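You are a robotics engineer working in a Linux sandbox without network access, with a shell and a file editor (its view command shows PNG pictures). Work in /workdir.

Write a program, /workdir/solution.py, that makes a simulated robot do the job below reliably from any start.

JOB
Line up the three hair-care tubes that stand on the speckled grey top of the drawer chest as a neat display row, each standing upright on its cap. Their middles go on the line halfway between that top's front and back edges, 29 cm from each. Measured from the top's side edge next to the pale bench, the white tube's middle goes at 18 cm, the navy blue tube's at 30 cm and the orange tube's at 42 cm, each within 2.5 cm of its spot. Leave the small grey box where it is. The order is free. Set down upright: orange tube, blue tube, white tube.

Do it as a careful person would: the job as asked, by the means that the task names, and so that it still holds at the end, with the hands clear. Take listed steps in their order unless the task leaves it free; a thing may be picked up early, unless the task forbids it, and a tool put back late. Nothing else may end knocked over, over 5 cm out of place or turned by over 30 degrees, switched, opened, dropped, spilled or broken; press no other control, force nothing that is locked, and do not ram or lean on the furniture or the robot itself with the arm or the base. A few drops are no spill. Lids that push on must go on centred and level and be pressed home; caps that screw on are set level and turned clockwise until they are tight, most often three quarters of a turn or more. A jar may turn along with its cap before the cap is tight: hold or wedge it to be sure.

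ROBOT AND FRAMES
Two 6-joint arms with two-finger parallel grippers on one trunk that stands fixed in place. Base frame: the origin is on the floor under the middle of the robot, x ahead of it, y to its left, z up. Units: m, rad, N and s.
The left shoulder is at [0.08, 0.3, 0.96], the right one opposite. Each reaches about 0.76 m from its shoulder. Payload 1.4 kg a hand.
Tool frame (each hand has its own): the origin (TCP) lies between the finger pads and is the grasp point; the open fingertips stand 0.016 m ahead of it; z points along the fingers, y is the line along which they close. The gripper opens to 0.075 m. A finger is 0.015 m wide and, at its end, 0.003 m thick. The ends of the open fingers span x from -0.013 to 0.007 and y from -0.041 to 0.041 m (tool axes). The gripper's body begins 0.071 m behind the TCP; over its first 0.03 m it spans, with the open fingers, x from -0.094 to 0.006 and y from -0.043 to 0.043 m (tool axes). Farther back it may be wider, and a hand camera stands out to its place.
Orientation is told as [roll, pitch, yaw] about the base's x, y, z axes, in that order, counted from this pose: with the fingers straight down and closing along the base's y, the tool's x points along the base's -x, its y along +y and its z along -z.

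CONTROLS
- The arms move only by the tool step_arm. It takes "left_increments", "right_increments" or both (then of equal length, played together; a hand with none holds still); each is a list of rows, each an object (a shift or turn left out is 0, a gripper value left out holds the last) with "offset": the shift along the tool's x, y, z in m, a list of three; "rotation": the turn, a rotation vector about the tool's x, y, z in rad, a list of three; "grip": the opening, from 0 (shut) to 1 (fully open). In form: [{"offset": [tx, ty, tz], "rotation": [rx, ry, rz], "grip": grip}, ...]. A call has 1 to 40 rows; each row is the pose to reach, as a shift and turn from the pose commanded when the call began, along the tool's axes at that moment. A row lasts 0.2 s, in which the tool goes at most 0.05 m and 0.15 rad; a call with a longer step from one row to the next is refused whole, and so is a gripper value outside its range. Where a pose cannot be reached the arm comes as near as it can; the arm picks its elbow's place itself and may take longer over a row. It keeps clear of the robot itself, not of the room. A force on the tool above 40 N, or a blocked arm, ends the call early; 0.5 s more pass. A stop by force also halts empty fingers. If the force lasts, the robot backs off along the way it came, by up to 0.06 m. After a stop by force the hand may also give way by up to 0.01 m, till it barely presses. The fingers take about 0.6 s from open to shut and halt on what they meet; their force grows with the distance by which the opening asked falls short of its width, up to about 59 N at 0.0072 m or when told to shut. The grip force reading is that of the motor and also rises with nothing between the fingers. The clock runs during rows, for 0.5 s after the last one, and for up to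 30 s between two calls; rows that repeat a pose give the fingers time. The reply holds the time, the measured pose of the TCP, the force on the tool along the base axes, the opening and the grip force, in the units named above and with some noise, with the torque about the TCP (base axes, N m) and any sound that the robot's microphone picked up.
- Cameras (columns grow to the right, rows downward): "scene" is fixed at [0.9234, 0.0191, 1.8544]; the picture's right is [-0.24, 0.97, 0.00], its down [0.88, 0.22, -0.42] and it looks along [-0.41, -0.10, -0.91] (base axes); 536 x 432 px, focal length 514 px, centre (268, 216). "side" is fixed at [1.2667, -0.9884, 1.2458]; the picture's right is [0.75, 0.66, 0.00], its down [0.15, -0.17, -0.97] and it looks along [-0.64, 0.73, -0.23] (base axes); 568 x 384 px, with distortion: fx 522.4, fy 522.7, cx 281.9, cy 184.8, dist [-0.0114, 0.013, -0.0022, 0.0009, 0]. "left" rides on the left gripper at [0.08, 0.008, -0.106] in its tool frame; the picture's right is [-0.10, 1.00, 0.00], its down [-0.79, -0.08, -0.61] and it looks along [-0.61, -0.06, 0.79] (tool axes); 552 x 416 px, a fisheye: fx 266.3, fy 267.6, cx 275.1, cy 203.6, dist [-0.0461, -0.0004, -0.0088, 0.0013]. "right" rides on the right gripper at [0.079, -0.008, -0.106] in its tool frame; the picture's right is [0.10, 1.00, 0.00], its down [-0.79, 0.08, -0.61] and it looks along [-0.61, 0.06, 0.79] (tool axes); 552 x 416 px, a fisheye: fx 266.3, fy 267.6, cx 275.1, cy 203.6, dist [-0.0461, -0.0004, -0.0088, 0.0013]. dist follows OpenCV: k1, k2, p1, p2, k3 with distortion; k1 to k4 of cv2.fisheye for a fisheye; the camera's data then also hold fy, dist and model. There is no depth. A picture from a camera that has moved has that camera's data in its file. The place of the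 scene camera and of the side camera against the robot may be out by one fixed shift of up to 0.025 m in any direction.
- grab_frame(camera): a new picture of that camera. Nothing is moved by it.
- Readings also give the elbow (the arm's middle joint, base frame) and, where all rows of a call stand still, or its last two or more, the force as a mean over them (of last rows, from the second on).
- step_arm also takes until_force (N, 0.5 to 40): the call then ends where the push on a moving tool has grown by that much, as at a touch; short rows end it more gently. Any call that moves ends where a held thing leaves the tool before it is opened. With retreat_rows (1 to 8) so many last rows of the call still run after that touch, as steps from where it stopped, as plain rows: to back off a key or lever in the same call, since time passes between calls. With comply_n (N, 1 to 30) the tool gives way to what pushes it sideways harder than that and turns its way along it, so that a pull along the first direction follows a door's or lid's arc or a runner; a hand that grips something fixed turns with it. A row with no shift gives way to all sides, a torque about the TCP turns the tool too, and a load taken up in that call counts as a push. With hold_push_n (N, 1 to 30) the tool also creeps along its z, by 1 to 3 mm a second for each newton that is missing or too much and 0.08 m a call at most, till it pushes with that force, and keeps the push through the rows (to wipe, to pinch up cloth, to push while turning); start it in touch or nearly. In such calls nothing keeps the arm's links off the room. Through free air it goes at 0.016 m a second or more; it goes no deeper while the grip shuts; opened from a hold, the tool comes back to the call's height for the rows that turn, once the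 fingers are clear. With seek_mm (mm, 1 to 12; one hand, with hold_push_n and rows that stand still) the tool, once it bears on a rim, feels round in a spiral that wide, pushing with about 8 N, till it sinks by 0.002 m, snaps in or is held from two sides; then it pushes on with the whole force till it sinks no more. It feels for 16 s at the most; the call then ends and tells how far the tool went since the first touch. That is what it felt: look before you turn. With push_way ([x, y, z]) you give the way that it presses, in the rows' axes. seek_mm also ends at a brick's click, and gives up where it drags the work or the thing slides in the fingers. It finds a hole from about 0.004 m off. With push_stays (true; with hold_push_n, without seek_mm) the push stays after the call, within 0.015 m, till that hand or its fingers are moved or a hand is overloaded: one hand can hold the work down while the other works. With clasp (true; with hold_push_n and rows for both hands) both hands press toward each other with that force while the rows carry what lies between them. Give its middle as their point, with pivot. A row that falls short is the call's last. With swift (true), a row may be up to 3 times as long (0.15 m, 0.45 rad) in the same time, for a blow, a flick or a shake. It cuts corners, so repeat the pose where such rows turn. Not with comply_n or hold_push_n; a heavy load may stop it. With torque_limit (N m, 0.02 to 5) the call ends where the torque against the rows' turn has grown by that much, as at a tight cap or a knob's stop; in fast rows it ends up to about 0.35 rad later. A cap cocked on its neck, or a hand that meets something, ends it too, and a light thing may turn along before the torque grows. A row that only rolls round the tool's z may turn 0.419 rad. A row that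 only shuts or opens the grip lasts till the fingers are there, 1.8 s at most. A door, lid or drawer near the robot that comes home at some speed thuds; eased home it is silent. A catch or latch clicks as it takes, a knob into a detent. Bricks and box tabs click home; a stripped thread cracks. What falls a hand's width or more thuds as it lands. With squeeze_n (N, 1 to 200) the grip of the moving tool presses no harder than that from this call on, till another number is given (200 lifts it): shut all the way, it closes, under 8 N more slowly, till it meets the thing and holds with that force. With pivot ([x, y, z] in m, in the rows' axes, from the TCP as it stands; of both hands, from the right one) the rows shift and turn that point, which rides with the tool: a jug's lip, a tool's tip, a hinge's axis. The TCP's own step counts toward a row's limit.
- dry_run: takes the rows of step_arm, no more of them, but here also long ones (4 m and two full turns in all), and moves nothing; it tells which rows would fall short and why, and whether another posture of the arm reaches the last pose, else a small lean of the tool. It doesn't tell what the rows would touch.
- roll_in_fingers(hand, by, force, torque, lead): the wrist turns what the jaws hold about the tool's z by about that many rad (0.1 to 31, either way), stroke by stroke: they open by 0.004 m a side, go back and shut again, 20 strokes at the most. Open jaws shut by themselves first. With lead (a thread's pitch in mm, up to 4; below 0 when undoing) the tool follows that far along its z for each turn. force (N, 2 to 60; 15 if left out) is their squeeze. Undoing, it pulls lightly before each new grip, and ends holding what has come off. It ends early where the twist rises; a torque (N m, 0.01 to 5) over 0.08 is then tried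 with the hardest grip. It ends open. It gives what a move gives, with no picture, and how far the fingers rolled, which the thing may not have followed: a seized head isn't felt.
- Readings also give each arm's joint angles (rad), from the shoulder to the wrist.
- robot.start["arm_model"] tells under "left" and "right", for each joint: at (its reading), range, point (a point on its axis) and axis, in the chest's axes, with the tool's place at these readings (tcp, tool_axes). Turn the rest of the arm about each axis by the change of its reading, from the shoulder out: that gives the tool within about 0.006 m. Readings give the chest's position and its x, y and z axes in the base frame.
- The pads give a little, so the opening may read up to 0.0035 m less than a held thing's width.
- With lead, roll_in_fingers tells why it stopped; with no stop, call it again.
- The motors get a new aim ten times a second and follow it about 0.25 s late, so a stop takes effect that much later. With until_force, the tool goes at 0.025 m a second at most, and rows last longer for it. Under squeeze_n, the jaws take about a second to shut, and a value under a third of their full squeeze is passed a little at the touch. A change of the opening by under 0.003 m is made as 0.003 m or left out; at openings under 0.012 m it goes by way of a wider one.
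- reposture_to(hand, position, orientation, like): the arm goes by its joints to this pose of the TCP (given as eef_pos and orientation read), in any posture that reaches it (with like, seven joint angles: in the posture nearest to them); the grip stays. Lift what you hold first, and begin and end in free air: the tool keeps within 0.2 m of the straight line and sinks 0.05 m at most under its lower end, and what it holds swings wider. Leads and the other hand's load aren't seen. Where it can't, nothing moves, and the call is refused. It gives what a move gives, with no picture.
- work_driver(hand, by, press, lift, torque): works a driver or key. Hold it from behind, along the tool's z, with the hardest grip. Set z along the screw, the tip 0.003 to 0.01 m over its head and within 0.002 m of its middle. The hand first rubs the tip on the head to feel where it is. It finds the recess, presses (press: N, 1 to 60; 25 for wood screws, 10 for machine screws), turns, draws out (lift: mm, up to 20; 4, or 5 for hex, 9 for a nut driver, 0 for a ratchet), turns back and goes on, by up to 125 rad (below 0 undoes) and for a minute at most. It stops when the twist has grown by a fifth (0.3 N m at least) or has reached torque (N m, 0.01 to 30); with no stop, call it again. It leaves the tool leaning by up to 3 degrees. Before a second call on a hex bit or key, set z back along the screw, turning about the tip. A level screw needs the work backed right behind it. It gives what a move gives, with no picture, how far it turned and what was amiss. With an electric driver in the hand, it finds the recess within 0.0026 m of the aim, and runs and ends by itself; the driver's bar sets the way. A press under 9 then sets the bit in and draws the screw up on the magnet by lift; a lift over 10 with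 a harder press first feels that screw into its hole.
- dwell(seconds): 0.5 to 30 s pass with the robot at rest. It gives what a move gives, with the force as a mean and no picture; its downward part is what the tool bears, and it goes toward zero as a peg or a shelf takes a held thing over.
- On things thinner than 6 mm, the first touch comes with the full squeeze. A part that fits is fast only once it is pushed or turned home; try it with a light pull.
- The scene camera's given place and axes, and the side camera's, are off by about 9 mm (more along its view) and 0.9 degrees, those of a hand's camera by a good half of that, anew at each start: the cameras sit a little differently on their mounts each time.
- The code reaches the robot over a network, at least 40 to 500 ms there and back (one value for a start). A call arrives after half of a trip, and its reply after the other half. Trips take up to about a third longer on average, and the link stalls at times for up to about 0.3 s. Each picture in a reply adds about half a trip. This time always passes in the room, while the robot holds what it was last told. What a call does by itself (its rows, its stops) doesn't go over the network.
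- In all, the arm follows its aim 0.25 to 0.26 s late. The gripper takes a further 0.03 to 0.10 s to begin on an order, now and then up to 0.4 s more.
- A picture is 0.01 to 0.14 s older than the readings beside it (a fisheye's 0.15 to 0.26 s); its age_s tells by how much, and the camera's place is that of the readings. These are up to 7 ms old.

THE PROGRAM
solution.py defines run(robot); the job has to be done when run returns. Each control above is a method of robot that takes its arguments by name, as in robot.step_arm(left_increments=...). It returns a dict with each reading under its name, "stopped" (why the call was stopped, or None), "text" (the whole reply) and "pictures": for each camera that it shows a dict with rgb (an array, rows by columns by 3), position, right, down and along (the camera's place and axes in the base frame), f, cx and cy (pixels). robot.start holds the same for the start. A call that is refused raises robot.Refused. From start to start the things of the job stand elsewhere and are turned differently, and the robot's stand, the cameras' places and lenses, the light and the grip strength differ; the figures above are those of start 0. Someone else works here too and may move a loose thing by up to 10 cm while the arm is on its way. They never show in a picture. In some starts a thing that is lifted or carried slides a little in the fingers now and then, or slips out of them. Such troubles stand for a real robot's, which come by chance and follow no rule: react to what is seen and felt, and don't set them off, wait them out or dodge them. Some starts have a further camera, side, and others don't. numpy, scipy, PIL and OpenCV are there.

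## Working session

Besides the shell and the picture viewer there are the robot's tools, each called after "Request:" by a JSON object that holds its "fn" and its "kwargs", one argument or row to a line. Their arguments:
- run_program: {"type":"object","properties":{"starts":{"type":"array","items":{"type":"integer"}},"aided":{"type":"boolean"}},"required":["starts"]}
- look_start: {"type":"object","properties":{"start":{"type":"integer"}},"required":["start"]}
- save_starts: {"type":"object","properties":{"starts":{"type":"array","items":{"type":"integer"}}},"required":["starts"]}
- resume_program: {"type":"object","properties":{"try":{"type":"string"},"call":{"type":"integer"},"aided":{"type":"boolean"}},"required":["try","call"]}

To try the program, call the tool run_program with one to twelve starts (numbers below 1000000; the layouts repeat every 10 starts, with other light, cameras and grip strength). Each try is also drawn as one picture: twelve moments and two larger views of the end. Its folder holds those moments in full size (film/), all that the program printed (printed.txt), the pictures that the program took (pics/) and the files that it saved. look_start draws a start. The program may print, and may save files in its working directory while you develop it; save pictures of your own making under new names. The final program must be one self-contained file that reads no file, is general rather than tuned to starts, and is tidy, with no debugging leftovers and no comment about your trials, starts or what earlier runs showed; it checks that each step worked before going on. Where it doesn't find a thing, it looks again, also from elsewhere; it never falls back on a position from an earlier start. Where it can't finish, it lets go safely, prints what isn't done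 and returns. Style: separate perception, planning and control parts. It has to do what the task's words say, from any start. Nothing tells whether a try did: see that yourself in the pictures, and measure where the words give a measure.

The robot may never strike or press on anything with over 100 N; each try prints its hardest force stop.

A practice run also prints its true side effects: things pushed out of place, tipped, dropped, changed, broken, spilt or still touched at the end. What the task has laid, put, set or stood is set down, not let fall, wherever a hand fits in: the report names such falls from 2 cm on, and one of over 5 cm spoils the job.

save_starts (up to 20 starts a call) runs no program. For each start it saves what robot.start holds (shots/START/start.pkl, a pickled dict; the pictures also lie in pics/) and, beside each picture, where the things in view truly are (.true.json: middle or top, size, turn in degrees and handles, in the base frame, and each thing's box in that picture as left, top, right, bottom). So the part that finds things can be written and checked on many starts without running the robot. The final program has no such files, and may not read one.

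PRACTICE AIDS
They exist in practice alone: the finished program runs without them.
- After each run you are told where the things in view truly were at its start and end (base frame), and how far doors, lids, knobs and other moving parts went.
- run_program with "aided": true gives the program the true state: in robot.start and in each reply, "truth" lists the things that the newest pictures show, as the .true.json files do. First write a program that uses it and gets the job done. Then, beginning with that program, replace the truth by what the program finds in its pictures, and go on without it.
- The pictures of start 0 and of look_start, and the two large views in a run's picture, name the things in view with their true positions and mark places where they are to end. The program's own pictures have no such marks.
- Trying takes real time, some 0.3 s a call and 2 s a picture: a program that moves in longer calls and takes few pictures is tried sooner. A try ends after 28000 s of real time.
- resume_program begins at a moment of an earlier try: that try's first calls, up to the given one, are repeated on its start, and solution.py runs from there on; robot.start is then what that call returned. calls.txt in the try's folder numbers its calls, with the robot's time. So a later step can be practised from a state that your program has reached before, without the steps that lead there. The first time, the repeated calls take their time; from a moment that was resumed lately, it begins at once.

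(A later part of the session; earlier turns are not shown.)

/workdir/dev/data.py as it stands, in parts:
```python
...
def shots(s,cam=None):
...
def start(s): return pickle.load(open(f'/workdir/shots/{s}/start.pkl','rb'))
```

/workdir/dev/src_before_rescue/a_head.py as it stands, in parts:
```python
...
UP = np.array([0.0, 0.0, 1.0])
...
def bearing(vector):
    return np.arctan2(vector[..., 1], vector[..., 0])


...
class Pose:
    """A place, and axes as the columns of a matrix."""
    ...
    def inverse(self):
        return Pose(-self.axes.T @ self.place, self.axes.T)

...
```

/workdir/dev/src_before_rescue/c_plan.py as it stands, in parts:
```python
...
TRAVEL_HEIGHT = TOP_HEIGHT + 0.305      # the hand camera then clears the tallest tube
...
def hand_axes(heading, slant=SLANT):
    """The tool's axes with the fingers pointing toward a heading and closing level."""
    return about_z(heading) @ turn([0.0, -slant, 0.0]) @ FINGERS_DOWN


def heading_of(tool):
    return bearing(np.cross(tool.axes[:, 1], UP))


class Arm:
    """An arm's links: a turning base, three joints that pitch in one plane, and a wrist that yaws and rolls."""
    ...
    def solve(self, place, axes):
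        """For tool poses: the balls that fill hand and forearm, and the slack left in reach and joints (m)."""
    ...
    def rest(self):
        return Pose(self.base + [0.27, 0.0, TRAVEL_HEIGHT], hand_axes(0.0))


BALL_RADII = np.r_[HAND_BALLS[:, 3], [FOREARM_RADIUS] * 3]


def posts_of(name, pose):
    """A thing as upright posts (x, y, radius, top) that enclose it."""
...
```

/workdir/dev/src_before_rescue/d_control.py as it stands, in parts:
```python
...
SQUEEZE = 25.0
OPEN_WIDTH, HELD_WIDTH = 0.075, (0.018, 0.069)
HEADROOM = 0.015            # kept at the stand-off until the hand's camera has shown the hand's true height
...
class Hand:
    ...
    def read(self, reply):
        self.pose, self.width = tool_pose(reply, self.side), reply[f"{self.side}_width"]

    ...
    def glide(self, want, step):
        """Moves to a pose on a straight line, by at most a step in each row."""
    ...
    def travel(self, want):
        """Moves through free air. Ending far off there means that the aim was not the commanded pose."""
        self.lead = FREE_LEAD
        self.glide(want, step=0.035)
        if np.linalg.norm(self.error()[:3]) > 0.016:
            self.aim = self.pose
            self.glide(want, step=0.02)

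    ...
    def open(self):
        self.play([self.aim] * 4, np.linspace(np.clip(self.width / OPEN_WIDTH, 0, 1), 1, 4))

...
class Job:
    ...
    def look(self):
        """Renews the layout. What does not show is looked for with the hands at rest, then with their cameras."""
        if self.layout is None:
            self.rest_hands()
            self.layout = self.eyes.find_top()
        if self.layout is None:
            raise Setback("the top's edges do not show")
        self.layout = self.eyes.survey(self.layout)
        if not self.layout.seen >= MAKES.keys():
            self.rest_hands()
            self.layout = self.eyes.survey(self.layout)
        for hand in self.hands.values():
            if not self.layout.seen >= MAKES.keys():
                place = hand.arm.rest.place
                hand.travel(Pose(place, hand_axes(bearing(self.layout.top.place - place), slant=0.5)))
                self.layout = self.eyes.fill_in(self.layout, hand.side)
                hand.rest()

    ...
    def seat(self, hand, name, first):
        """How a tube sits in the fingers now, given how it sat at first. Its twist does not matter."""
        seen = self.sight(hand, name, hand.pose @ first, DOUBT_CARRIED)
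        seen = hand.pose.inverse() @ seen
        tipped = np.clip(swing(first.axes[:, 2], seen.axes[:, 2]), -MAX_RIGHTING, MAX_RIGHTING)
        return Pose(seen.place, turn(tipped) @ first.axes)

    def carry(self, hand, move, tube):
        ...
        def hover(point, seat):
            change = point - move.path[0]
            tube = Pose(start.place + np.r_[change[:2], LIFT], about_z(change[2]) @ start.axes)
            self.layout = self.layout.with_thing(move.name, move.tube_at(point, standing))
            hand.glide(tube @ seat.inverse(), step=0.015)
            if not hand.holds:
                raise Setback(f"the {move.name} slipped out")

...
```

```bash
cd /workdir && sed -n 275,300p src/c_plan.py; cat src/b1_camera.py src/b2_top.py src/b3_tube.py
```

```text
            lanes = [min((cost for side in self.arms
                          for cost in self.best_lanes(side, place, self.posts(state, parked, side))[1]), default=np.inf)
                     for state in (layout, after)]
            near_edge = 40 * max(0.0, 0.1 - layout.inset(place))
            extra = float(strain(gap, np.inf)) + near_edge
            detour = flat_distance(tube.place, place) + flat_distance(place, spot)
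            if np.isfinite(extra + sum(lanes)) and flat_distance(tube.place, place) > 0.04:
                options.append((extra + sum(lanes) + 3 * detour, extra, place))
        for _, extra, place in sorted(options, key=lambda option: option[0])[:8]:
            aside = self.move_to(layout, parked, place)
            back = aside and self.move_to(after.with_thing(parked, aside.outcome(layout).things[parked]), parked, spot)
            if back:
                yield [replace(aside, cost=aside.cost + extra), *between, back]

    def next_move(self, layout, names):
        """The first move of the best plan for the named standing tubes, or None."""
        def rank(moves):
            return len(set(names) - {move.name for move in moves}), total_cost(moves)

        plans = [self.in_order(layout, names, {})]
        if rank(plans[0]) > (0, (len(names) + 1) * (MOVE_COST + 1)):
            for parked in layout.standing_tubes():
                plans.extend(self.with_parking(layout, names, parked))
        moves = min(plans, key=rank)
        return moves[0] if moves else None


# ----------------------------------------------------------------------------------------------------------
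# Perception
# ----------------------------------------------------------------------------------------------------------


class View:
    """One picture with its lens and the camera's pose."""

    def __init__(self, picture):
        self.rgb = picture["rgb"].astype(np.float32)
        self.pose = Pose(np.array(picture["position"]), Rotation.from_matrix(
            np.array([picture["right"], picture["down"], picture["along"]]).T).as_matrix())
        self.focal = np.array([picture["f"], picture.get("fy", picture["f"])])
        self.centre = np.array([picture["cx"], picture["cy"]]) - 0.5
        self.fisheye = picture.get("model") == "fisheye"
        self.dist = np.array(picture.get("dist", np.zeros(5)))
        self.size = np.array(self.rgb.shape[1::-1])

    def project(self, points):
        """Columns and rows of points."""
        local = (points - self.pose.place) @ self.pose.axes
        flat, depth = local[..., :2], local[..., 2]
        if self.fisheye:
            radius = np.maximum(np.hypot(flat[..., 0], flat[..., 1]), 1e-9)
            angle = np.arctan2(radius, depth)
            scale = angle * np.polyval(np.r_[self.dist[::-1], 1.0], angle**2) / radius
        else:
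            scale = 1 / np.maximum(depth, 1e-3)
            square = np.minimum((flat**2).sum(-1) * scale**2, 2.0)
            scale = scale * np.polyval(np.r_[self.dist[[4, 1, 0]], 1.0], square)
        return flat * scale[..., None] * self.focal + self.centre

    def shows(self, pixels, margin=2):
        return ((pixels >= margin) & (pixels <= self.size - 1 - margin)).all(-1)

    def hull(self, points):
        """A mask of the pixels that a cloud of points covers."""
        pixels, mask = self.project(points), np.zeros(self.rgb.shape[:2], np.uint8)
        pixels = pixels[self.shows(pixels, margin=-20)].round().astype(np.int32)
        if len(pixels):
            cv2.fillConvexPoly(mask, cv2.convexHull(pixels), 1)
        return cv2.dilate(mask, np.ones((3, 3))) > 0

    def relative_to(self, grey):
        return ((blur(self.rgb, 0.6) + 1) / grey).astype(np.float32)


def sample(image, pixels):
    """An image's values at pixels of any shape; its border goes on outside of it."""
    grid = pixels.reshape(pixels.shape[0], -1, 2).astype(np.float32)
    values = cv2.remap(image, grid, None, cv2.INTER_LINEAR, borderMode=cv2.BORDER_REPLICATE)
    return values.reshape(pixels.shape[:-1] + image.shape[2:])


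def blur(image, sigma):
    return cv2.GaussianBlur(image, (0, 0), sigma)


def climb(score, start, spread, rounds=14, count=96):
    """The parameters with the best score near a start, by a shrinking random search, and that score."""
    random = np.random.default_rng(0)
    spread = np.asarray(spread, float)
    mean, cover = np.zeros(len(spread)), np.eye(len(spread))
    for _ in range(rounds):
        tries = mean + random.standard_normal((count, len(spread))) @ np.linalg.cholesky(cover).T
        tries[0] = mean
        best = tries[np.argsort(-score(start + tries * spread))[:count // 8]]
        cover = 0.25 * cover + 0.75 * (best - mean).T @ (best - mean) / len(best)
        mean = best.mean(0)
    found = start + mean * spread
    return found, float(score(found[None])[0])


class TopFinder:
    """Finds the top's edges where its speckle ends. Only changes of brightness along an edge count as
    speckle, so that the edge itself and straight lines beside it do not."""
    CELL = 0.004
    AHEAD = np.array([0.62, 0.0, TOP_HEIGHT])

    def __init__(self, view):
        self.view = view
        grey = view.rgb.mean(-1)
        around = cv2.medianBlur(grey.astype(np.uint8), 31)
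        self.maps = blur(np.dstack([np.log(grey + 40), np.log((around + 10.0) / (grey + 10))]).astype(np.float32), 0.7)
        light, _, shown = self.look(self.AHEAD + self.grid(0.2))
        self.grain = np.median(cv2.blur(np.abs(np.diff(light, append=0)), (11, 3))[shown])

    def grid(self, half):
        return np.moveaxis(np.mgrid[-half:half:self.CELL, -half:half:self.CELL, :1], 0, -1)[:, :, 0]

    def look(self, points):
        """Brightness, darkness against the surroundings, and visibility at points."""
        pixels = self.view.project(points)
        return (*np.moveaxis(sample(self.maps, pixels), -1, 0), self.view.shows(pixels))

    def speckle(self, change, dark):
        """From 0 to 1: how much a stretch looks like the top, rather than smooth or like a dark groove."""
        return np.clip(2.2 * change / self.grain - 0.75, 0.0, 1.0) * np.clip(1.6 - dark / 0.12, 0.0, 1.0)

    def outline(self):
        """Rough x, y, z and yaw of the best speckled rectangle before the robot, from bird's-eye views."""
        grid, best = self.grid(0.62), (-np.inf, None)
        half = round((TOP_DEPTH + TOP_WIDTH) / 4 / self.CELL)
        for yaw in np.radians(np.arange(-45, 45, 2.5)):
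            places = Pose(self.AHEAD, about_z(yaw)).apply(grid)
            light, dark, shown = self.look(places)
            total = np.zeros_like(light)
            for flip in np.asarray, np.transpose:
                speckle = self.speckle(*(cv2.blur(part, (11, 3)) for part in (np.abs(np.diff(flip(light), append=0)), flip(dark))))
                known = cv2.erode(flip(shown).astype(np.uint8), np.ones((9, 13)), borderValue=0)
                total += flip(cv2.blur(known * (2 * speckle - 1), (2 * half, 2 * half)))
                for way in -1, 1:
                    step = known * (np.roll(speckle, 2 * way, 0) - np.roll(speckle, -2 * way, 0))
                    line = cv2.blur(step, (2 * half, 1)) / np.sqrt(cv2.blur(known * 1.0, (2 * half, 1)) + 0.05)
                    on_edge = np.roll(cv2.dilate(line, np.ones((3, 1))), -way * half, 0)
                    within = cv2.dilate(line, np.ones((2 * half - 15, 1)))
                    total += flip(on_edge - within)
            total[np.abs(grid).max(-1) > 0.3] = -np.inf
            k = np.unravel_index(total.argmax(), total.shape)
            best = max(best, (total[k], (*places[k], yaw)))
        return np.array(best[1])

    def strips(self, tops, offsets):
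        """Brightness, speckle and visibility on lines beside the edges of tops, by top, edge, offset and piece."""
        outward = direction(np.radians([0, 90, 180, 270]))[:, None, None, None]
        half = np.array([TOP_DEPTH, TOP_WIDTH, TOP_DEPTH, TOP_WIDTH])[:, None, None, None, None] / 2
        along = np.arange(-70, 70).reshape(10, 14, 1) * self.CELL
        local = outward * (half + np.reshape(offsets, (-1, 1, 1, 1))) + np.cross(UP, outward) * along
        points = tops[:, None, :3] + local.reshape(-1, 3) @ np.swapaxes(about_z(tops[:, 3]), 1, 2)
        light, dark, shown = (values.reshape((len(tops),) + local.shape[:-1]) for values in self.look(points))
        return light.mean(-1), self.speckle(np.abs(np.diff(light)).mean(-1), dark.mean(-1)), shown.all((2, 4))

    def evidence(self, tops):
        light, speckle, shown = self.strips(tops, [-0.005, -0.002, 0.002, 0.005])
        inside, outside = speckle[:, :, :2].mean(2), speckle[:, :, 2:].mean(2)
        step = np.sqrt(np.abs(light[:, :, 1] - light[:, :, 2]) + 0.01) - 0.1
        return ((inside - outside + 3 * step * speckle[:, :, 0]) * shown).mean(-1)

    def bench_side(self, top):
        """The quarter turns that bring y to the open side, across from the speckled top that adjoins."""
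        _, speckle, shown = self.strips(top[None], np.linspace(0.05, 0.15, 8))
        adjoining = ((np.median(speckle, 2) - 0.5) * shown).sum(-1)[0]
        return int(adjoining.argmax()) - 3

    def score(self, tops):
        return self.evidence(tops).sum(-1) - 0.05 * ((tops[:, 2] - TOP_HEIGHT) / 0.02)**2

    def rescaled(self, top):
        """Tries each height that the camera's error allows, with each shift across either pair of edges."""
        shifts, camera, tops = np.arange(-0.021, 0.0215, 0.002), self.view.pose.place, []
        for height in TOP_HEIGHT + np.arange(-0.044, 0.045, 0.004):
            centre = camera + (top[:3] - camera) * (height - camera[2]) / (top[2] - camera[2])
            axes = about_z(top[3])[:, :2]
            evidence = self.evidence(np.c_[centre + np.outer(shifts, axes.sum(1)), np.full(len(shifts), top[3])])
            best = [shifts[evidence[:, first::2].sum(1).argmax()] for first in (0, 1)]
            tops.append(np.r_[centre + axes @ best, top[3]])
        return tops[self.score(np.array(tops)).argmax()]

    def find(self):
        """The top's pose, with y toward the pale bench; None if its edges are not clear."""
        top = self.outline()
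        top[3] += self.bench_side(top) * np.pi / 2
        top, _ = climb(self.score, top, [0.008, 0.008, 0.012, 0.015], rounds=9, count=64)
        top, _ = climb(self.score, self.rescaled(top), [0.001, 0.001, 0.002, 0.003], rounds=5, count=64)
        evidence = self.evidence(top[None])[0]
        return Pose(top[:3], about_z(top[3])) if min(evidence[::2].sum(), evidence[1::2].sum()) > 0.6 else None


TOP_POINTS = np.mgrid[-0.5:0.5:45j, -0.5:0.5:45j, :1].reshape(3, -1).T * [TOP_DEPTH, TOP_WIDTH, 0]


def top_grey(view, top, smooth):
    """The top's own colour at each pixel: a robust fit of a constant, or of a smooth quadratic."""
    pixels = np.mgrid[:view.size[0], :view.size[1]].T
    u, v = np.moveaxis(pixels / view.size - 0.5, -1, 0)
    terms = np.dstack([np.ones_like(u)] + ([u, v, u * u, u * v, v * v] if smooth else []))
    lit = (view.rgb.mean(-1) > 15) & (pixels % 4 == 0).all(-1)
    used = lit & view.hull(top.apply(0.93 * TOP_POINTS))
    used = used if used.sum() > 100 else lit
    colours = np.log(blur(view.rgb, 1.5)[used] + 1)
    fitted = np.median(colours, 0)
    for scale in 0.25, 0.15, 0.08, 0.08:
        weight = 1 / (1 + ((colours - fitted)**2).sum(-1, keepdims=True) / (3 * scale**2))
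        factors = np.linalg.lstsq(weight * terms[used], weight * colours, rcond=None)[0]
        fitted = terms[used] @ factors
    return np.exp(np.clip(terms @ factors, fitted.min(0), fitted.max(0)))


def tint(colour, softness, light_weight):
    """Colours relative to the top's as two bounded hue coordinates and a bounded brightness."""
    red, green, blue = np.moveaxis(colour, -1, 0)
    total = red + green + blue + 0.3
    hue = np.stack([(red - green) / 1.414, (2 * blue - red - green) / 2.449], -1) / total[..., None]
    hue /= np.sqrt((hue**2).sum(-1, keepdims=True) + softness**2)
    return np.concatenate([hue, light_weight * np.tanh(np.log(total / 3.3) / 0.35)[..., None]], -1).astype(np.float32)


@dataclass(frozen=True)
class Skin:
    """A thing's surface as small patches: their middles, their areas as outward vectors, and their colours."""
    points: np.ndarray
    areas: np.ndarray
    colours: np.ndarray


def tube_skin(make, rows, columns, up_to=None):
    lower = np.linspace(0, BAND_HEIGHT, 2 * max(1, rows // 6) + 1)
    heights = np.r_[lower, np.linspace(BAND_HEIGHT, up_to or make.length, rows + 1)[1:]][:, None]
    corners = make.surface(heights, np.linspace(0, 2 * np.pi, columns + 1))
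    areas = np.cross(corners[1:, 1:] - corners[:-1, :-1], corners[1:, :-1] - corners[:-1, 1:]) / 2
    points = (corners[1:, 1:] + corners[:-1, :-1] + corners[1:, :-1] + corners[:-1, 1:]).reshape(-1, 3) / 4
    x, y, z = points.T
    along = (z - BAND_HEIGHT) / (make.length - BAND_HEIGHT)
    parts = [(z < BAND_HEIGHT / 2, make.cap), (z < BAND_HEIGHT, make.band),
             ((y < 0) & (np.hypot(x / 0.022, (along - 0.45) / 0.275) < 1), make.label),
             ((y < 0) & (np.hypot(x / 0.016, (along - 0.795) / 0.07) < 1), make.band),
             ((y > 0) & (np.abs(x) < 0.0205) & (along > 0.02) & (along < 0.91), make.label)]
    colours = np.select([where[:, None] for where, _ in parts], [np.array(COLOURS[name]) for _, name in parts],
                        np.array(COLOURS[make.body]))
    return Skin(points, areas.reshape(-1, 3), colours)


def box_skin(cells):
    steps = (np.arange(cells) + 0.5) / cells - 0.5
    face = np.stack(np.broadcast_arrays(steps[:, None], steps, 0.5), -1).reshape(-1, 3)
    faces = [(side * np.roll(face, k, 1), side * np.roll(UP, k)) for k in range(3) for side in (1, -1)]
    points = np.vstack([(patches + UP / 2) * BOX_SIZE for patches, _ in faces])
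    areas = np.repeat([normal * BOX_SIZE.prod() / BOX_SIZE for _, normal in faces], cells**2, 0) / cells**2
    return Skin(points, areas, np.tile(COLOURS["blue grey"], (len(points), 1)))


@dataclass(frozen=True)
class Model:
    """How a thing is matched: its skins, its ways to rest with the yaws to try, and the settings of its tint."""
    fine: Skin
    rough: Skin
    postures: tuple
    style: tuple


STANDING = Pose(np.zeros(3), np.eye(3))
LYING = [Pose(np.array([-0.09, 0, CAP_RADIUS]), turn([0, np.pi / 2 + 0.04, 0]) @ about_z(side * np.pi / 2))
         for side in (1, -1)]
MODELS = {name: Model(tube_skin(make, 24, 28), tube_skin(make, 7, 8),
                      ((STANDING, 6), (LYING[0], 16), (LYING[1], 16)), (0.05, 0.5)) for name, make in MAKES.items()}
MODELS["grey box"] = Model(box_skin(10), box_skin(3), ((STANDING, 3),), (0.02, 0.0))


@dataclass(frozen=True)
class Match:
    """Likeness is near 1 where a thing is seen and near 0 where it is not; the score also grows with its size."""
    pose: Pose
    score: float
    likeness: float


class Matcher:
    """Rates poses of a thing by how much of a picture's colours its skin explains."""

    def __init__(self, view, colours, style):
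        self.view, self.style = view, style
        self.tints = {0.0: tint(colours, *style)}

    def rate(self, skin, places, axes, sigma=0.0):
        """Score and likeness of each pose, in the picture blurred by sigma."""
        if sigma not in self.tints:
            self.tints[sigma] = blur(self.tints[0.0], sigma)
        camera = ((self.view.pose.place - places)[:, None] @ axes)[:, 0]
        facing = np.maximum(camera @ skin.areas.T - (skin.points * skin.areas).sum(-1), 0)
        square = (camera**2).sum(-1)[:, None] - 2 * camera @ skin.points.T + (skin.points**2).sum(-1)
        pixel_count = facing / (square * np.sqrt(square)) * self.view.focal.prod()
        pixels = self.view.project(places[:, None] + skin.points @ np.swapaxes(axes, 1, 2))
        seen, expected = sample(self.tints[sigma], pixels), tint(skin.colours, *self.style)
        whole_power = pixel_count @ (expected**2).sum(-1) + 1e-9
        pixel_count *= self.view.shows(pixels, margin=0)
        expected_power = np.maximum(pixel_count @ (expected**2).sum(-1), 0.3 * whole_power)
        seen_power = np.maximum((pixel_count * (seen**2).sum(-1)).sum(-1), 0.4 * expected_power)
        strength = (pixel_count * (seen * expected).sum(-1)).sum(-1) / np.sqrt(expected_power)
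        likeness = strength / np.sqrt(seen_power)
        return strength * likeness**2, likeness

    def match(self, skin, pose):
        score, likeness = self.rate(skin, pose.place[None], pose.axes[None])
        return Match(pose, float(score[0]), float(likeness[0]))


class TopSearch:
    """Finds things that rest on the top in one picture. What has been found is painted out for the next."""
    FAINT, CLEAR, SURE = 0.5, 0.66, 0.73

    def __init__(self, view, top):
        self.view, self.top = view, top
        self.colours = view.relative_to(top_grey(view, top, smooth=True))
        self.on_top = view.hull(top.apply(TOP_POINTS))[..., None]

    def resting(self, posture, spots):
        """Places and axes of a thing at spots (x, y, yaw)."""
        spin = about_z(spots[:, 2])
        return spots * [1, 1, 0] + self.top.place[2] * UP + spin @ posture.place, spin @ posture.axes

    def refine(self, matcher, model, posture, spot):
        for sigma, spread in (2.0, [0.005, 0.005, 0.15]), (0.0, [0.002, 0.002, 0.08]):
            spot, _ = climb(lambda spots: matcher.rate(model.fine, *self.resting(posture, spots), sigma)[0],
                            spot, spread, rounds=5, count=40)
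        places, axes = self.resting(posture, spot[None])
        return matcher.match(model.fine, Pose(places[0], axes[0]))

    def anywhere(self, matcher, model, posture, turns):
        """The best match of a posture, out of several peaks of a rough search of the whole top."""
        grid = self.top.apply(np.mgrid[-0.29:0.29:0.013, -0.30:0.30:0.013, :1].reshape(3, -1).T)[:, :2]
        layers = [np.c_[grid, np.full(len(grid), yaw)] for yaw in np.arange(turns) * 2 * np.pi / turns]
        scores = np.concatenate([matcher.rate(model.rough, *self.resting(posture, spots), 2.0)[0] for spots in layers])
        spots, matches = np.vstack(layers), []
        for _ in range(4):
            peak = spots[scores.argmax()]
            scores[np.linalg.norm(spots[:, :2] - peak[:2], axis=1) < 0.04] = -np.inf
            near = np.mgrid[-0.012:0.013:0.006, -0.012:0.013:0.006, :2 * np.pi:np.pi / 12].reshape(3, -1).T + peak
            spot = near[matcher.rate(model.fine, *self.resting(posture, near), 2.0)[0].argmax()]
            matches.append(self.refine(matcher, model, posture, spot))
            if matches[-1].likeness > self.SURE:
                break
        return max(matches, key=lambda match: match.score)

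    def find(self, name, expected=None):
        """A thing's pose, or None. A faint match will do where the thing is expected; elsewhere it must be clear."""
        model, best = MODELS[name], None
        matcher = Matcher(self.view, self.colours if name in MAKES else np.where(self.on_top, self.colours, 1), model.style)
        if expected and is_standing(expected):
            near = self.refine(matcher, model, STANDING, np.r_[expected.place[:2], bearing(expected.axes[:, 0])])
            best = near if near.likeness > self.FAINT else None
        for posture, turns in model.postures:
            if best and best.likeness > self.SURE:
                break
            match = self.anywhere(matcher, model, posture, turns)
            if match.likeness > self.CLEAR and (best is None or match.score > best.score):
                best = match
        return best and best.pose

    def paint_out(self, name, pose):
        self.colours[self.view.hull(pose.apply(MODELS[name].fine.points))] = 1
```

```bash
cd /workdir && cat src/b4_close.py src/b5_eyes.py; cat dev/stub.py dev/aid.py dev/faults.py dev/stub_faults.py; cat build.sh
```

```text
LOWER_HALF = 0.095


def finger_outline():
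    """Points on the outline of the open fingers as the hand camera sees it, and the way out of the finger at each."""
    outer = [(0.007, 0.0388, 0.013), (0.007, 0.0433, -0.015), (0.007, 0.0574, -0.048), (0.007, 0.0605, -0.058)]
    inner = [(-0.006, 0.0375, 0.013), (-0.0215, 0.0375, -0.0085), (-0.037, 0.0375, -0.030)]
    lines = [np.linspace(line[:-1], line[1:], 8, endpoint=False).reshape(-1, 3) for line in (outer, inner)]
    points, outward = np.vstack(lines), np.repeat([[0, 1, 0], [0, -1, 0]], [len(line) for line in lines], 0)
    return np.vstack([points, points * [1, -1, 1]]), np.vstack([outward, -outward])


def mount_error(view, tool):
    """How far the open fingers lie from where the camera's given place puts them, along the tool's axes."""
    light = np.log(blur(view.rgb.mean(-1), 0.8) + 8)
    points, outward = finger_outline()

    def contrast(shifts, gap):
        outside, inside = (sample(light, view.project(tool.apply(points + way * outward + shifts[:, None])))
                           for way in (gap, -gap))
        return np.tanh((outside - inside) / 0.5).mean(-1) - 0.004 * ((shifts / 0.005)**2).sum(-1)

    shift, _ = climb(lambda shifts: contrast(shifts, 0.003), np.zeros(3), [0.006] * 3, rounds=8)
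    return climb(lambda shifts: contrast(shifts, 0.0007), shift, [0.0015] * 3, rounds=8)[0]


class CloseFit:
    """Fits the lower half of a tube, which the gripper neither hides nor shades, to a hand camera's picture."""
    SKINS = {name: tube_skin(make, 30, 32, up_to=LOWER_HALF) for name, make in MAKES.items()}

    def __init__(self, view, grey, name):
        self.view, self.make, self.skin = view, MAKES[name], self.SKINS[name]
        colours = view.relative_to(grey)
        self.matcher = Matcher(view, colours, (0.08, 0.0))
        slope = cv2.Sobel(blur(np.log(colours + 0.1), 0.8), cv2.CV_32F, 1, 0) / 8
        self.edges = np.tanh(np.linalg.norm(slope, axis=-1) / 0.12)

    def outline(self, places, axes):
        """How strong the picture's edges are along both sides of the tube."""
        heights = np.linspace(0.003, LOWER_HALF, 24)
        wide, thick = self.make.section(heights)
        camera = ((self.view.pose.place - places)[:, None] @ axes)
        u, v = camera[..., 0] / wide, camera[..., 1] / thick
        aside = np.arccos(1 / np.maximum(np.hypot(u, v), 1))
        sides = np.hstack([self.make.surface(heights, np.arctan2(v, u) + way * aside) for way in (-1, 1)])
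        return sample(self.edges, self.view.project(places[:, None] + sides @ np.swapaxes(axes, 1, 2))).mean(-1)

    def fit(self, guess, doubt):
        """The match near a guess. The doubt is a shift and a turn about the grip: ahead, to the left and up."""
        pivot, doubt = guess.apply(GRIP_HEIGHT * UP), np.array(doubt)
        frame = about_z(bearing(pivot - self.view.pose.place))

        def poses(changes):
            axes = turn(changes[:, 3:] @ frame.T) @ guess.axes
            return pivot + changes[:, :3] @ frame.T - GRIP_HEIGHT * axes[..., 2], axes

        def score(changes, sigma, edge_weight=0.0):
            colour = np.log(np.maximum(self.matcher.rate(self.skin, *poses(changes), sigma)[0], 0) + 1)
            return 40 * (colour + edge_weight * self.outline(*poses(changes))) - 0.5 * ((changes / doubt)**2).sum(-1)

        tries = np.random.default_rng(0).uniform(-2.3, 2.3, (400, 6)) * doubt * [1, 1, 1, 0.3, 0.3, 1]
        change = tries[score(tries, 5.0).argmax()]
        change, _ = climb(lambda changes: score(changes, 2.5), change, np.minimum(doubt, [0.01] * 3 + [0.2] * 3), 8, 64)
        change, _ = climb(lambda changes: score(changes, 1.0, 1.5), change, np.minimum(doubt, [0.002] * 3 + [0.025, 0.025, 0.1]), 10)
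        places, axes = poses(change[None])
        return self.matcher.match(self.skin, Pose(places[0], axes[0]))

    def fit_either_face(self, guess, doubt):
        turned = guess @ Pose(np.zeros(3), about_z(np.pi))
        return max(self.fit(guess, doubt), self.fit(turned, doubt), key=lambda match: match.score)


class Eyes:
    """Takes the pictures and keeps the cameras' corrections."""

    def __init__(self, robot):
        self.robot = robot
        self.scene_shift = np.zeros(3)
        self.mounts = {side: tool_pose(robot.start, side).inverse() @ View(robot.start["pictures"][side]).pose
                       for side in SIDES}
        self.corrections = {side: [] for side in SIDES}

    def grab(self, camera):
        return View(self.robot.grab_frame(camera=camera)["pictures"][camera])

    def find_top(self):
        """An empty layout, or None. The top's height shows by how much the scene camera's is out."""
        top = TopFinder(self.grab("scene")).find()
        if top is None:
            return None
        self.scene_shift = (TOP_HEIGHT - top.place[2]) * UP
        return Layout(top.shifted(self.scene_shift), {})

    def register(self, layout, shift):
        """Corrects the scene camera's place, and with it the layout."""
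        self.scene_shift = self.scene_shift + shift
        return layout.shifted(shift)

    def find_things(self, view, layout, held=None):
        search, found = TopSearch(view, layout.top), {}
        if held:
            search.paint_out(held, layout.things[held])
        for name in MODELS:
            pose = name != held and search.find(name, layout.things.get(name))
            if pose:
                found[name] = pose
                search.paint_out(name, pose)
        return found

    def survey(self, layout, held=None):
        """The layout from a new scene picture; what does not show stays where it was last."""
        view = self.grab("scene")
        view.pose = view.pose.shifted(self.scene_shift)
        found = self.find_things(view, layout, held)
        return Layout(layout.top, {**layout.things, **found}, frozenset(found))

    def fill_in(self, layout, side):
        """Adds what only a hand's camera shows, placed against the nearest thing that both cameras show."""
        found = self.find_things(self.grab(side), layout)
        for name in found.keys() - layout.seen:
            nearest = min(found.keys() & layout.seen, default=None,
                          key=lambda other: flat_distance(found[other].place, found[name].place))
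            shift = layout.things[nearest].place - found[nearest].place if nearest else np.zeros(3)
            layout = replace(layout.with_thing(name, found[name].shifted(shift)), seen=layout.seen | {name})
        return layout

    def close_up(self, side, name, top, fingers_open):
        """A hand camera's picture, ready for fitting a tube, and the tool's pose at that time."""
        view = self.grab(side)
        tool = view.pose @ self.mounts[side].inverse()
        if fingers_open:
            self.corrections[side].append([mount_error(view, tool), top_grey(view, top, smooth=False)[0, 0]])
        error, grey = np.median(self.corrections[side], 0)
        view.pose = view.pose.shifted(-tool.axes @ error)
        return CloseFit(view, grey, name), tool
import sys
sys.path.insert(0,'/workdir/dev')
import core as S, aid
def run(robot):
    rec=aid.Recorder(S,robot); aid.spy(S,rec)
    try: S.run(rec)
    finally: rec.save()
"""Development only: a recorder around the robot, and eyes that read the truth."""
import pickle, sys, numpy as np
LIDS={'orange':'conditioner flip lid','navy':'hair mask flip lid','white':'scalp cream flip lid'}
def true_tubes(S,things):
    by={t['name']:t for t in things}; out={}
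    for t in things:
        if t['name'].endswith('tube'):
            n=t['name'].split()[0]; lid=by.get(LIDS[n]); c=np.array(t['centre']); half=S.MAKES[n+' tube'].length/2+.0035
            if lid is None: z=S.UP; x=S.direction(np.radians(t['yaw']))
            else: z=S.unit(c-np.array(lid['centre'])); x=np.array(lid['axis'])
            if t['tilt']==0: z=S.UP
            x=S.unit(x-z*(x@z))
            out[n+' tube']=S.Pose(c-z*(half+.0005),np.c_[x,np.cross(z,x),z])
    return out
class Recorder:
    def __init__(self,S,robot,verbose=True):
        self.S,self.robot,self.start,self.Refused=S,robot,robot.start,robot.Refused
        self.last=robot.start; self.truth=robot.start.get('truth'); self.log=[]; self.n=0; self.seen={}; self.verbose=verbose; self.text=[]; self.said=set()
        S.print=lambda *a: self.say(*a)
    def say(self,*a):
        t=' '.join(map(str,a)); self.text.append('## '+t)
        if t.startswith('Done'): return
        if t not in self.said: print(t); self.said.add(t)
    def __getattr__(self,name):
        f=getattr(self.robot,name)
        def call(**kw):
            r=f(**kw); self.n+=1
            fr=sys._getframe(1); tags=[]
            while fr and len(tags)<8:
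                tags.append(fr.f_code.co_name); fr=fr.f_back
            tags=[t for t in tags if t not in ('play','g','glide','do','run','<module>','call','<lambda>','<listcomp>','main','_run_code','_run_module_as_main')][:3]
            if r.get('truth'): self.truth=r['truth']
            if name!='grab_frame': self.last=r
            self.log.append(dict(n=self.n,call=name,tags=tags,kw={k:v for k,v in kw.items() if 'increments' not in k},
                 side=next((k.split('_')[0] for k in kw if 'increments' in k),None),
                 reading={k:v for k,v in self.last.items() if k not in ('pictures','truth','text','arm_model')},truth=self.truth,
                 pics={c:{k:v for k,v in p.items() if k!='rgb'} for c,p in r.get('pictures',{}).items()}))
            if self.verbose:
                e=self.log[-1]; s=f"{self.n:3d} {self.last['clock']:6.1f} {'<'.join(tags):28s}"
                if e['side']:
                    h=e['side']; s+=f" {h[0]} {np.round(r[h+'_eef_pos'],3)} {np.round(np.degrees(r[h+'_orientation'])).astype(int)} w{r[h+'_width']*1e3:.1f} f{r[h+'_grasp_force']:.0f}"
                else: s+=' '+str(kw.get('camera',''))
                if r.get('stopped'): s+=' STOP '+str(r['stopped'])
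                if 'sound' in r['text'] or 'heard' in r['text']: s+=' '+' '.join(l for l in r['text'].split('\n') if 'sound' in l or 'heard' in l)
                if self.truth:
                    for n,t in true_tubes(self.S,self.truth).items():
                        v=np.r_[np.round((t.place-[0,0,.87])*1e3),round(np.degrees(t.tilt))].astype(int)
                        if n not in self.seen or np.abs(v-self.seen[n]).max()>0: s+=f' | {n[0]} {v.tolist()}'
                        self.seen[n]=v
                    for t in self.truth:
                        if 'box' in t['name'] and 'hair' in t['name']:
                            if self.seen.get('box')!=t['centre']: s+=f" | box {t['centre']}"
                            self.seen['box']=t['centre']
                self.text.append(s)
            return r
        return call
    def save(self):
        pickle.dump(self.log,open('log.pkl','wb')); open('trace.txt','w').write('\n'.join(self.text)+'\n')
class TrueEyes:
    def __init__(self,S,rec): self.S,self.rec=S,rec; self.top=None; self.tubes={}
    def survey(self,hands):
        S=self.S; self.rec.grab_frame(camera='scene'); cl=[]
        for t in self.rec.truth:
            if 'worktop' in t['name'] and 'supply chest' in t['name']: self.top=S.Pose(np.array(t['top']),np.eye(3))
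            elif 'hair balm box' in t['name']: cl.append((*t['centre'][:2],.039,.998))
        self.tubes.update(true_tubes(S,self.rec.truth))
        return S.Layout(self.top,dict(self.tubes),np.array(cl).reshape(-1,4))
    def sight(self,hand,name,guess,held=False):
        self.rec.grab_frame(camera=hand.side)
        return true_tubes(self.S,self.rec.truth).get(name)
def spy(S,rec):
    """Notes what the program believes beside the trace."""
    def wrap(cls,name,note):
        f=getattr(cls,name)
        def g(self,*a,**k):
            r=f(self,*a,**k); rec.text.append('   '+note(self,r,*a,**k)); return r
        setattr(cls,name,g)
    mm=lambda v:np.round(np.array(v)*1e3).astype(int).tolist()
    wrap(S.Eyes,'survey',lambda s,r,*a,**k:'saw '+' '.join(f"{n[0]}{mm(p.place[:2]-r.top.place[:2])}{'' if n in r.seen else '?'}{'' if S.is_standing(p) else 'L'}" for n,p in r.things.items())+f' top{mm(r.top.place[:2])}')
    wrap(S.CloseFit,'fit',lambda s,r,g,*a:f"fit q{r.likeness:.2f} foot{mm(r.pose.place-[0,0,.87])} d{mm(r.pose.place-g.place)} lean{np.degrees(r.pose.axes[:2,2]).round(1).tolist()}")
    wrap(S.Job,'sight',lambda s,r,h,*a:f"in hand {mm((r.apply([0,0,.09])-h.pose.place)@S.about_z(S.bearing(h.pose.axes[:,2])))} lead{mm(h.lead)}")
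    f0=S.Hand.glide
    def glide(self,want,step):
        before=self.pose; f0(self,want,step); rec.log[-1]['hand']=dict(before=(before.place,before.axes),want=(want.place,want.axes),lead=self.lead.copy(),error=self.error(),base=self.arm.base,holds=self.holds)
    S.Hand.glide=glide
    wrap(S.Planner,'next_move',lambda s,r,*a:'plan '+(f"{r.name} {r.side} {r.path.round(3).tolist()} {r.cost:.1f}" if r else 'none'))
"""Development only: faults made by the test harness, to exercise the program's recovery."""
import sys,numpy as np
from dataclasses import replace
def stack():
    fr=sys._getframe(1); out=[]
    while fr: out.append(fr.f_code.co_name); fr=fr.f_back
    return out
def inject(S,rec,kind,nth=3):
    state={'n':0}
    real=rec.__getattr__('step_arm')
    if kind in('drop','stop'):
        def step_arm(**kw):
            key=next(k for k in kw if 'increments' in k); rows=kw[key]
            if 'hover' in stack() and len(rows)>=4:
                state['n']+=1
                if state['n']==nth:
                    rec.text.append('## FAULT '+kind); rows=[dict(r) for r in rows]
                    if kind=='drop': rows[1]['grip']=1.0; r=real(**{key:rows[:3]})
                    else: r=real(**{key:rows[:2]})
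                    return dict(r,stopped='made up by the harness')
            return real(**kw)
        rec.step_arm=step_arm
    if kind in('moved','moved_late','moved_other'):
        f=S.Eyes.survey
        def survey(self,layout,held=None):
            r=f(self,layout,held); st=stack()
            if kind=='moved' and 'look' in st and state['n']<1 or kind=='moved_late' and state['n']<3:
                state['n']+=1; rec.text.append('## FAULT '+kind)
                return replace(r,things={n:p.shifted(np.array([.02,.07,0]) if n in S.MAKES else 0) for n,p in r.things.items()})
            if kind=='moved_other' and held:
                state['n']+=1
                if state['n']==nth:
                    rec.text.append('## FAULT '+kind); n=next(n for n in r.seen if n in S.MAKES)
                    return r.with_thing(n,r.things[n].shifted([.03,0,0]))
            return r
        S.Eyes.survey=survey
    if kind.startswith('hide'):
        f=S.Eyes.survey; name=kind.split('_')[1]+' tube'
        def survey(self,layout,held=None):
            r=f(self,layout,held); old={name:layout.things[name]} if name in layout.things else {}
            return S.Layout(r.top,{**{n:p for n,p in r.things.items() if n!=name},**old},r.seen-{name})
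        S.Eyes.survey=survey
import sys,os
sys.path.insert(0,'/workdir/dev')
import core as S, aid, faults
PLAN={0:('drop',2),1:('stop',2),2:('moved_other',2),3:('drop',1),4:('moved',1),5:('moved_late',1),6:('stop',2),7:('hide_white',1),8:('hide_navy',1),9:('hide_orange',1)}
def run(robot):
    rec=aid.Recorder(S,robot); 
    T={t['name']:t for t in robot.start['truth']}
    key=round(T['orange conditioner tube']['centre'][1]*1e3),round(T['orange conditioner tube']['centre'][0]*1e3)
    k=[(-18,500),(-94,500),(134,550),(-30,431),(-38,500),(20,432),(-30,455),(130,500),(-87,500),(12,550)].index(key)
    print(PLAN[k]); faults.inject(S,rec,*PLAN[k]); aid.spy(S,rec)
    try: S.run(rec)
    finally: rec.save()
#!/bin/sh
cd /workdir && cat src/a_head.py src/b*.py src/c_plan.py src/d*.py > dev/core.py
```

```bash
cd /workdir && sed -n '/^1\(0[5-9]\|1[0-9]\|2[0-9]\|3[0-5]\) /,+2p' runs/018_start33/trace.txt | cut -c1-260 | head -90; ls runs/018_start33; cat dev/summ.py dev/t_first.py; cat /tmp/first_before.txt | head -40
```

```text
105  154.5 step_arm<travel<approach     l [ 0.372 -0.092  1.176] [  0 -69 -47] w74.9 f0
106  154.5 grab<survey<check_unmoved    scene
   saw o[7, -117] n[3, 1] w[-180, -141] g[99, 51] top[620, -31]
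107  157.6 step_arm<approach<make       l [ 0.368 -0.092  0.986] [ -1 -70 -47] w74.9 f0
108  157.6 grab<survey<check_unmoved    scene
   saw o[7, -117] n[3, 1] w[-180, -141] g[99, 51] top[620, -31]
109  157.6 grab<close_up<sight          left
   fit q0.93 foot[439, -188, 34] d[-1, -16, 34] lean[3.1, 1.5]
   fit q0.94 foot[440, -188, 34] d[-1, -16, 34] lean[3.0, 1.6]
110  161.8 step_arm<take<make           l [ 0.417 -0.156  1.001] [ -8 -69 -41] w74.9 f0
111  161.8 grab<close_up<sight          left
   fit q0.93 foot[436, -187, 30] d[-8, -1, -4] lean[2.6, 2.0]
112  163.7 step_arm<take<make           l [ 0.414 -0.154  0.992] [ -8 -69 -41] w74.9 f0
113  164.9 step_arm<take<make           l [ 0.44  -0.185  0.995] [ -8 -70 -41] w74.9 f0
114  164.9 grab<close_up<sight          left
115  166.8 step_arm<take<make           l [ 0.438 -0.184  0.989] [ -7 -70 -41] w74.9 f0
116  169.6 step_arm<shut<take           l [ 0.439 -0.184  0.988] [ -7 -70 -41] w38.7 f21 | w [437, -166, 1, 3]
117  169.6 grab<close_up<sight          left
118  171.8 step_arm<hover<carry         l [ 0.44  -0.185  0.998] [ -6 -70 -42] w38.7 f21 | w [438, -168, 10, 3]
119  172.6 step_arm<settle<carry        l [ 0.441 -0.184  0.999] [ -6 -70 -42] w38.5 f21 | w [437, -166, 10, 3]
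120  173.5 step_arm<settle<carry        l [ 0.439 -0.185  1.   ] [ -6 -70 -42] w38.5 f21 | w [436, -167, 11, 3]
121  173.5 grab<survey<check_unmoved    scene
   saw o[7, -117] n[3, 1] w[-180, -141]? g[99, 51] top[624, -45]
122  176.7 step_arm<hover<carry         l [ 0.466 -0.14   1.024] [ -8 -73 -40] w2.1 f0 STOP stopped in row 4 (left hand): the held thing left the tool; the commanded pose is now the measured one | o [625, -144, 0, 0] | w [519, -80, 30, 97]
123  179.0 step_arm<open<let_go         l [ 0.466 -0.14   1.024] [ -8 -73 -40] w74.9 f0
124  181.2 step_arm<clear<step          l [ 0.391 -0.061  1.044] [ -8 -73 -40] w74.9 f0
125  182.7 step_arm<travel<clear        l [ 0.391 -0.056  1.184] [ -1 -71 -47] w74.9 f0
126  182.7 grab<survey<look             scene
   saw o[7, -117] n[3, 1] w[-103, -54]L g[99, 50] top[624, -45]
127  187.6 step_arm<travel<rest         l [0.331 0.302 1.183] [ -1 -70   1] w74.9 f0
128  187.6 grab<survey<look             scene
   saw o[7, -117] n[3, 1] w[-102, -54]L g[99, 50] top[624, -45]
## Done: the orange tube stands 8 mm from its spot.
calls.txt
film
film.png
log.pkl
pics
printed.txt
solution.py
trace.txt
import sys,glob,pickle,numpy as np
sys.path.insert(0,'/workdir/dev')
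import core as S, aid
from events import hp
for d in sorted(sum((glob.glob(a) for a in sys.argv[1:]),[]),key=lambda d:int(d.split('start')[1])):
    L=pickle.load(open(d+'/log.pkl','rb')); T={}; top=None; tilt={}; drops=[]; lifts=[]; prev=None; brush=[]
    for e in L:
        new=aid.true_tubes(S,e['truth']); old=dict(T); T.update(new)
        for t in e['truth']:
            if 'supply chest worktop' in t['name']: top=np.array(t['top'])
        for n,t in new.items():
            tilt[n]=max(tilt.get(n,0),np.degrees(t.tilt))
            near=[h for h in S.SIDES if np.linalg.norm(hp(e['reading'],h).place-t.apply([0,0,.09]))<.04]
            held=near and e['reading'][near[0]+'_width']<.07
            if e['tags'][:1]==['open'] and near: drops.append(f"{(old[n].place[2]-.87)*1e3:.0f}/{np.degrees(old[n].tilt):.0f}")
            elif held and 'hover' in e['tags']: lifts.append((t.place[2]-.87)*1e3)
            elif not held and n in old and (np.linalg.norm(t.place-old[n].place)>.002 or t.tilt>.02): brush.append(f"{e['n']}:{n[0]}{np.linalg.norm(t.place-old[n].place)*1e3:.0f}mm{np.degrees(t.tilt):.0f}deg")
    miss=[round(1e3*S.flat_distance(T[n].place,top+[0,.3-S.SPOT_FROM_BENCH_EDGE[n],0])) for n in S.MAKES]
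    print(d[5:],'miss',miss,'maxtilt',[round(tilt[n]) for n in S.MAKES],'release z/tilt',' '.join(drops),'lift',np.percentile(lifts,[0,50,100]).round().astype(int),brush or '')
from data import *
for s in range(10):
    st=start(s); e=shots(s,('scene',))[0]; b=e['box']
    L=S.Layout(S.Pose(e['top'],np.eye(3)),{**{n:S.Pose(np.r_[p.place[:2],.87],p.axes) for n,p in e['tubes'].items()},'grey box':S.Pose(np.r_[b['centre'][:2],.87],S.about_z(np.radians(b['yaw'])))})
    P=S.Planner({h:S.Arm(st,h) for h in S.SIDES}); o=f'{s} '
    for k in range(6):
        names=[n for n in S.MAKES if L.miss(n)>.015]
        if not names: break
        m=P.next_move(L,names); posts=P.posts(L,m.name,m.side); g=[]
        for x,y,h in m.path[::2]:
            balls,sl=P.lane(m.side,np.r_[x,y,.87],np.array([h])); c=S.clearance(balls,S.BALL_RADII,posts)[:,0]; g+=[c[:4].min(),c[4:].min(),sl.min()]
        feet,balls,sl=P.sweep(m.side,m.path[:-1],m.path[1:]); g+=[S.clearance(balls,S.BALL_RADII,posts).min(),S.clearance(feet[...,None,:],.03,posts).min()]
        o+=f"\n   {m.name[0]}{m.side[0]} c{m.cost:4.1f} {np.round(np.array(g)*1e3).astype(int)}"; L=m.outcome(L)
    print(o.replace('\n',' |'))
0  |   ol c 7.7 [41 98 84 22 35 42 24 66] |   nl c 3.4 [138 124 143  40 131  73  40  57] |   wl c 4.2 [ 55 126  62  44 135  97  37  38]
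1  |   or c 5.3 [ 49  96 134  37  32  25  38  68] |   nl c 3.4 [153 142 128  44 143  58  44  57] |   wl c 4.4 [ 63  83  33  47 146  85  41  38]
2  |   or c 4.4 [ 37  67  39  70 112 138  37  39] |   wl c 3.9 [45 99 98 44 59 45 45 74] |   or c 3.6 [125 109 133 170 198  63 170 188] |   nl c 4.3 [ 91 132 136  36  83  41  36  53]
3  |   or c 9.9 [ 37  67 137  42  46  16  22  45] |   nl c 3.7 [108  93 105  43 118  55  43  50] |   wl c 4.1 [ 72 106  86  45 145  84  42  40]
4  |   ol c 4.6 [41 98 72 31 35 39 34 68] |   nl c 3.4 [142 128 140  40 129  73  40  57] |   wl c 4.3 [ 65 109  51  44 135  97  37  38]
5  |   ol c 5.5 [ 41  98 114  27  26  42  39  68] |   nl c 3.6 [ 96  85  87  40 118  73  40  51] |   wl c 4.1 [106 138 106  44 135  97  41  42]
6  |   or c10.8 [ 43  82 135  47  43  13  18  39] |   nr c 5.6 [130 128  97  32  63  30  32  26] |   wl c 4.2 [ 82  99  73  49 135  60  38  36]
7  |   ol c 4.3 [ 41  98 145  69  92  79  38  46] |   wl c 3.9 [ 83 132 115  40  55  72  54 104] |   nl c 4.2 [ 83 105 127  43  95  38  40  53] |   or c 3.6 [ 90  81  78  41 112  92  41  59]
8  |   or c 3.8 [ 49  96 132  36  39  74  39  68] |   nl c 3.4 [117 140 130  40 127  73  40  57] |   wl c 4.5 [ 83  89  38  42 135  97  37  38]
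9  |   ol c 5.2 [41 98 83 31 35 27 34 68] |   nl c 3.4 [145 143 126  40 129  56  40  57] |   wl c 4.3 [ 66 145  49  44 124  76  43  56]
```

```bash
cd /workdir && python - <<'E'
import re
p='src/d_control.py'; s=open(p).read()
s=s.replace("""                place = hand.arm.rest.place
                hand.travel(Pose(place, hand_axes(bearing(self.layout.top.place - place), slant=0.5)))
""","""                hand.travel(hand.arm.overlook(self.layout.top.place))
""")
s=s.replace("OPEN_WIDTH, HELD_WIDTH = 0.075, (0.018, 0.069)","OPEN_WIDTH, HELD_WIDTH = 0.075, (0.025, 0.069)")
s=s.replace("hand.glide(tube @ seat.inverse(), step=0.015)","hand.glide(tube @ seat.inverse(), step=0.011)")
open(p,'w').write(s)
p='src/c_plan.py'; s=open(p).read()
s=s.replace("""        return Pose(self.base + [0.27, 0.0, TRAVEL_HEIGHT], hand_axes(0.0))
""","""        return Pose(self.base + [0.27, 0.0, TRAVEL_HEIGHT], hand_axes(0.0))

    def overlook(self, place):
        \"\"\"A pose near rest, still above all things, from which the hand's camera sees the top round a place.\"\"\"
        tool = self.rest.place - 0.045 * UP
        return Pose(tool, hand_axes(bearing(place - tool), slant=np.radians(45)))
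""")
open(p,'w').write(s)
E
./build.sh; cd dev; cat data.py; python - <<'E'
from data import *
for s in range(10):
    st=start(s); e=shots(s,('scene',))[0]
    for h in S.SIDES:
        a=S.Arm(st,h); p=a.overlook(e['top']); b,sl=a.solve(p.place[None],p.axes[None]); print(s,h,sl.round(3),((b[0,:,2]-S.BALL_RADII).min()-.87).round(3),np.degrees(S.heading_of(p)).round(),end=' | ')
    print()
E
```

```text
import sys,pickle,glob,numpy as np,os
sys.path.insert(0,'/workdir/dev'); sys.path.insert(0,'/workdir')
import core as S, aid
from PIL import Image
from events import hp
from montage import mont
np.set_printoptions(precision=3,suppress=True,linewidth=200)
def rundir(s):
    return sorted(glob.glob(f'/workdir/runs/00[678]_start{s}'))[-1] if isinstance(s,int) else s
def shots(s,cam=None):
    d=rundir(s); L=pickle.load(open(d+'/log.pkl','rb')); out=[]; top=None; box=None
    for e in L:
        for t in e['truth'] or []:
            if 'supply chest worktop' in t['name']: top=np.array(t['top'])
            if 'hair balm box' in t['name']: box=t
    known={}; files=iter(sorted(f for f in glob.glob(d+'/pics/*.png') if '/000_' not in f))
    for e in L:
        if e['truth']: known={**known,**aid.true_tubes(S,e['truth'])}
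        for c,p in e['pics'].items():
            f=next(files); assert f.endswith(c+'.png')
            if cam is None or c in cam:
                out.append(dict(e,cam=c,pic=p,file=f,tubes=known,top=top,box=box,run=d))
    return out
def picture(e):
    return dict(e['pic'],rgb=np.array(Image.open(e['file']))[...,:3])
def start(s): return pickle.load(open(f'/workdir/shots/{s}/start.pkl','rb'))
0 left [0.05] 0.247 -44.0 | 0 right [0.029] 0.247 48.0 | 
1 left [0.025] 0.247 -49.0 | 1 right [0.055] 0.247 43.0 | 
2 left [0.071] 0.247 -39.0 | 2 right [0.053] 0.247 43.0 | 
3 left [0.024] 0.247 -49.0 | 3 right [0.054] 0.247 43.0 | 
4 left [0.049] 0.247 -44.0 | 4 right [0.029] 0.247 48.0 | 
5 left [0.049] 0.247 -44.0 | 5 right [0.029] 0.247 48.0 | 
6 left [0.049] 0.247 -44.0 | 6 right [0.076] 0.247 38.0 | 
7 left [0.049] 0.247 -44.0 | 7 right [0.029] 0.247 48.0 | 
8 left [0.05] 0.247 -44.0 | 8 right [0.029] 0.247 48.0 | 
9 left [0.094] 0.247 -34.0 | 9 right [0.031] 0.247 47.0 | 
```

```bash
cd /workdir && cp dev/core.py solution.py && python -c "import solution"
```

```text
(no output)
```

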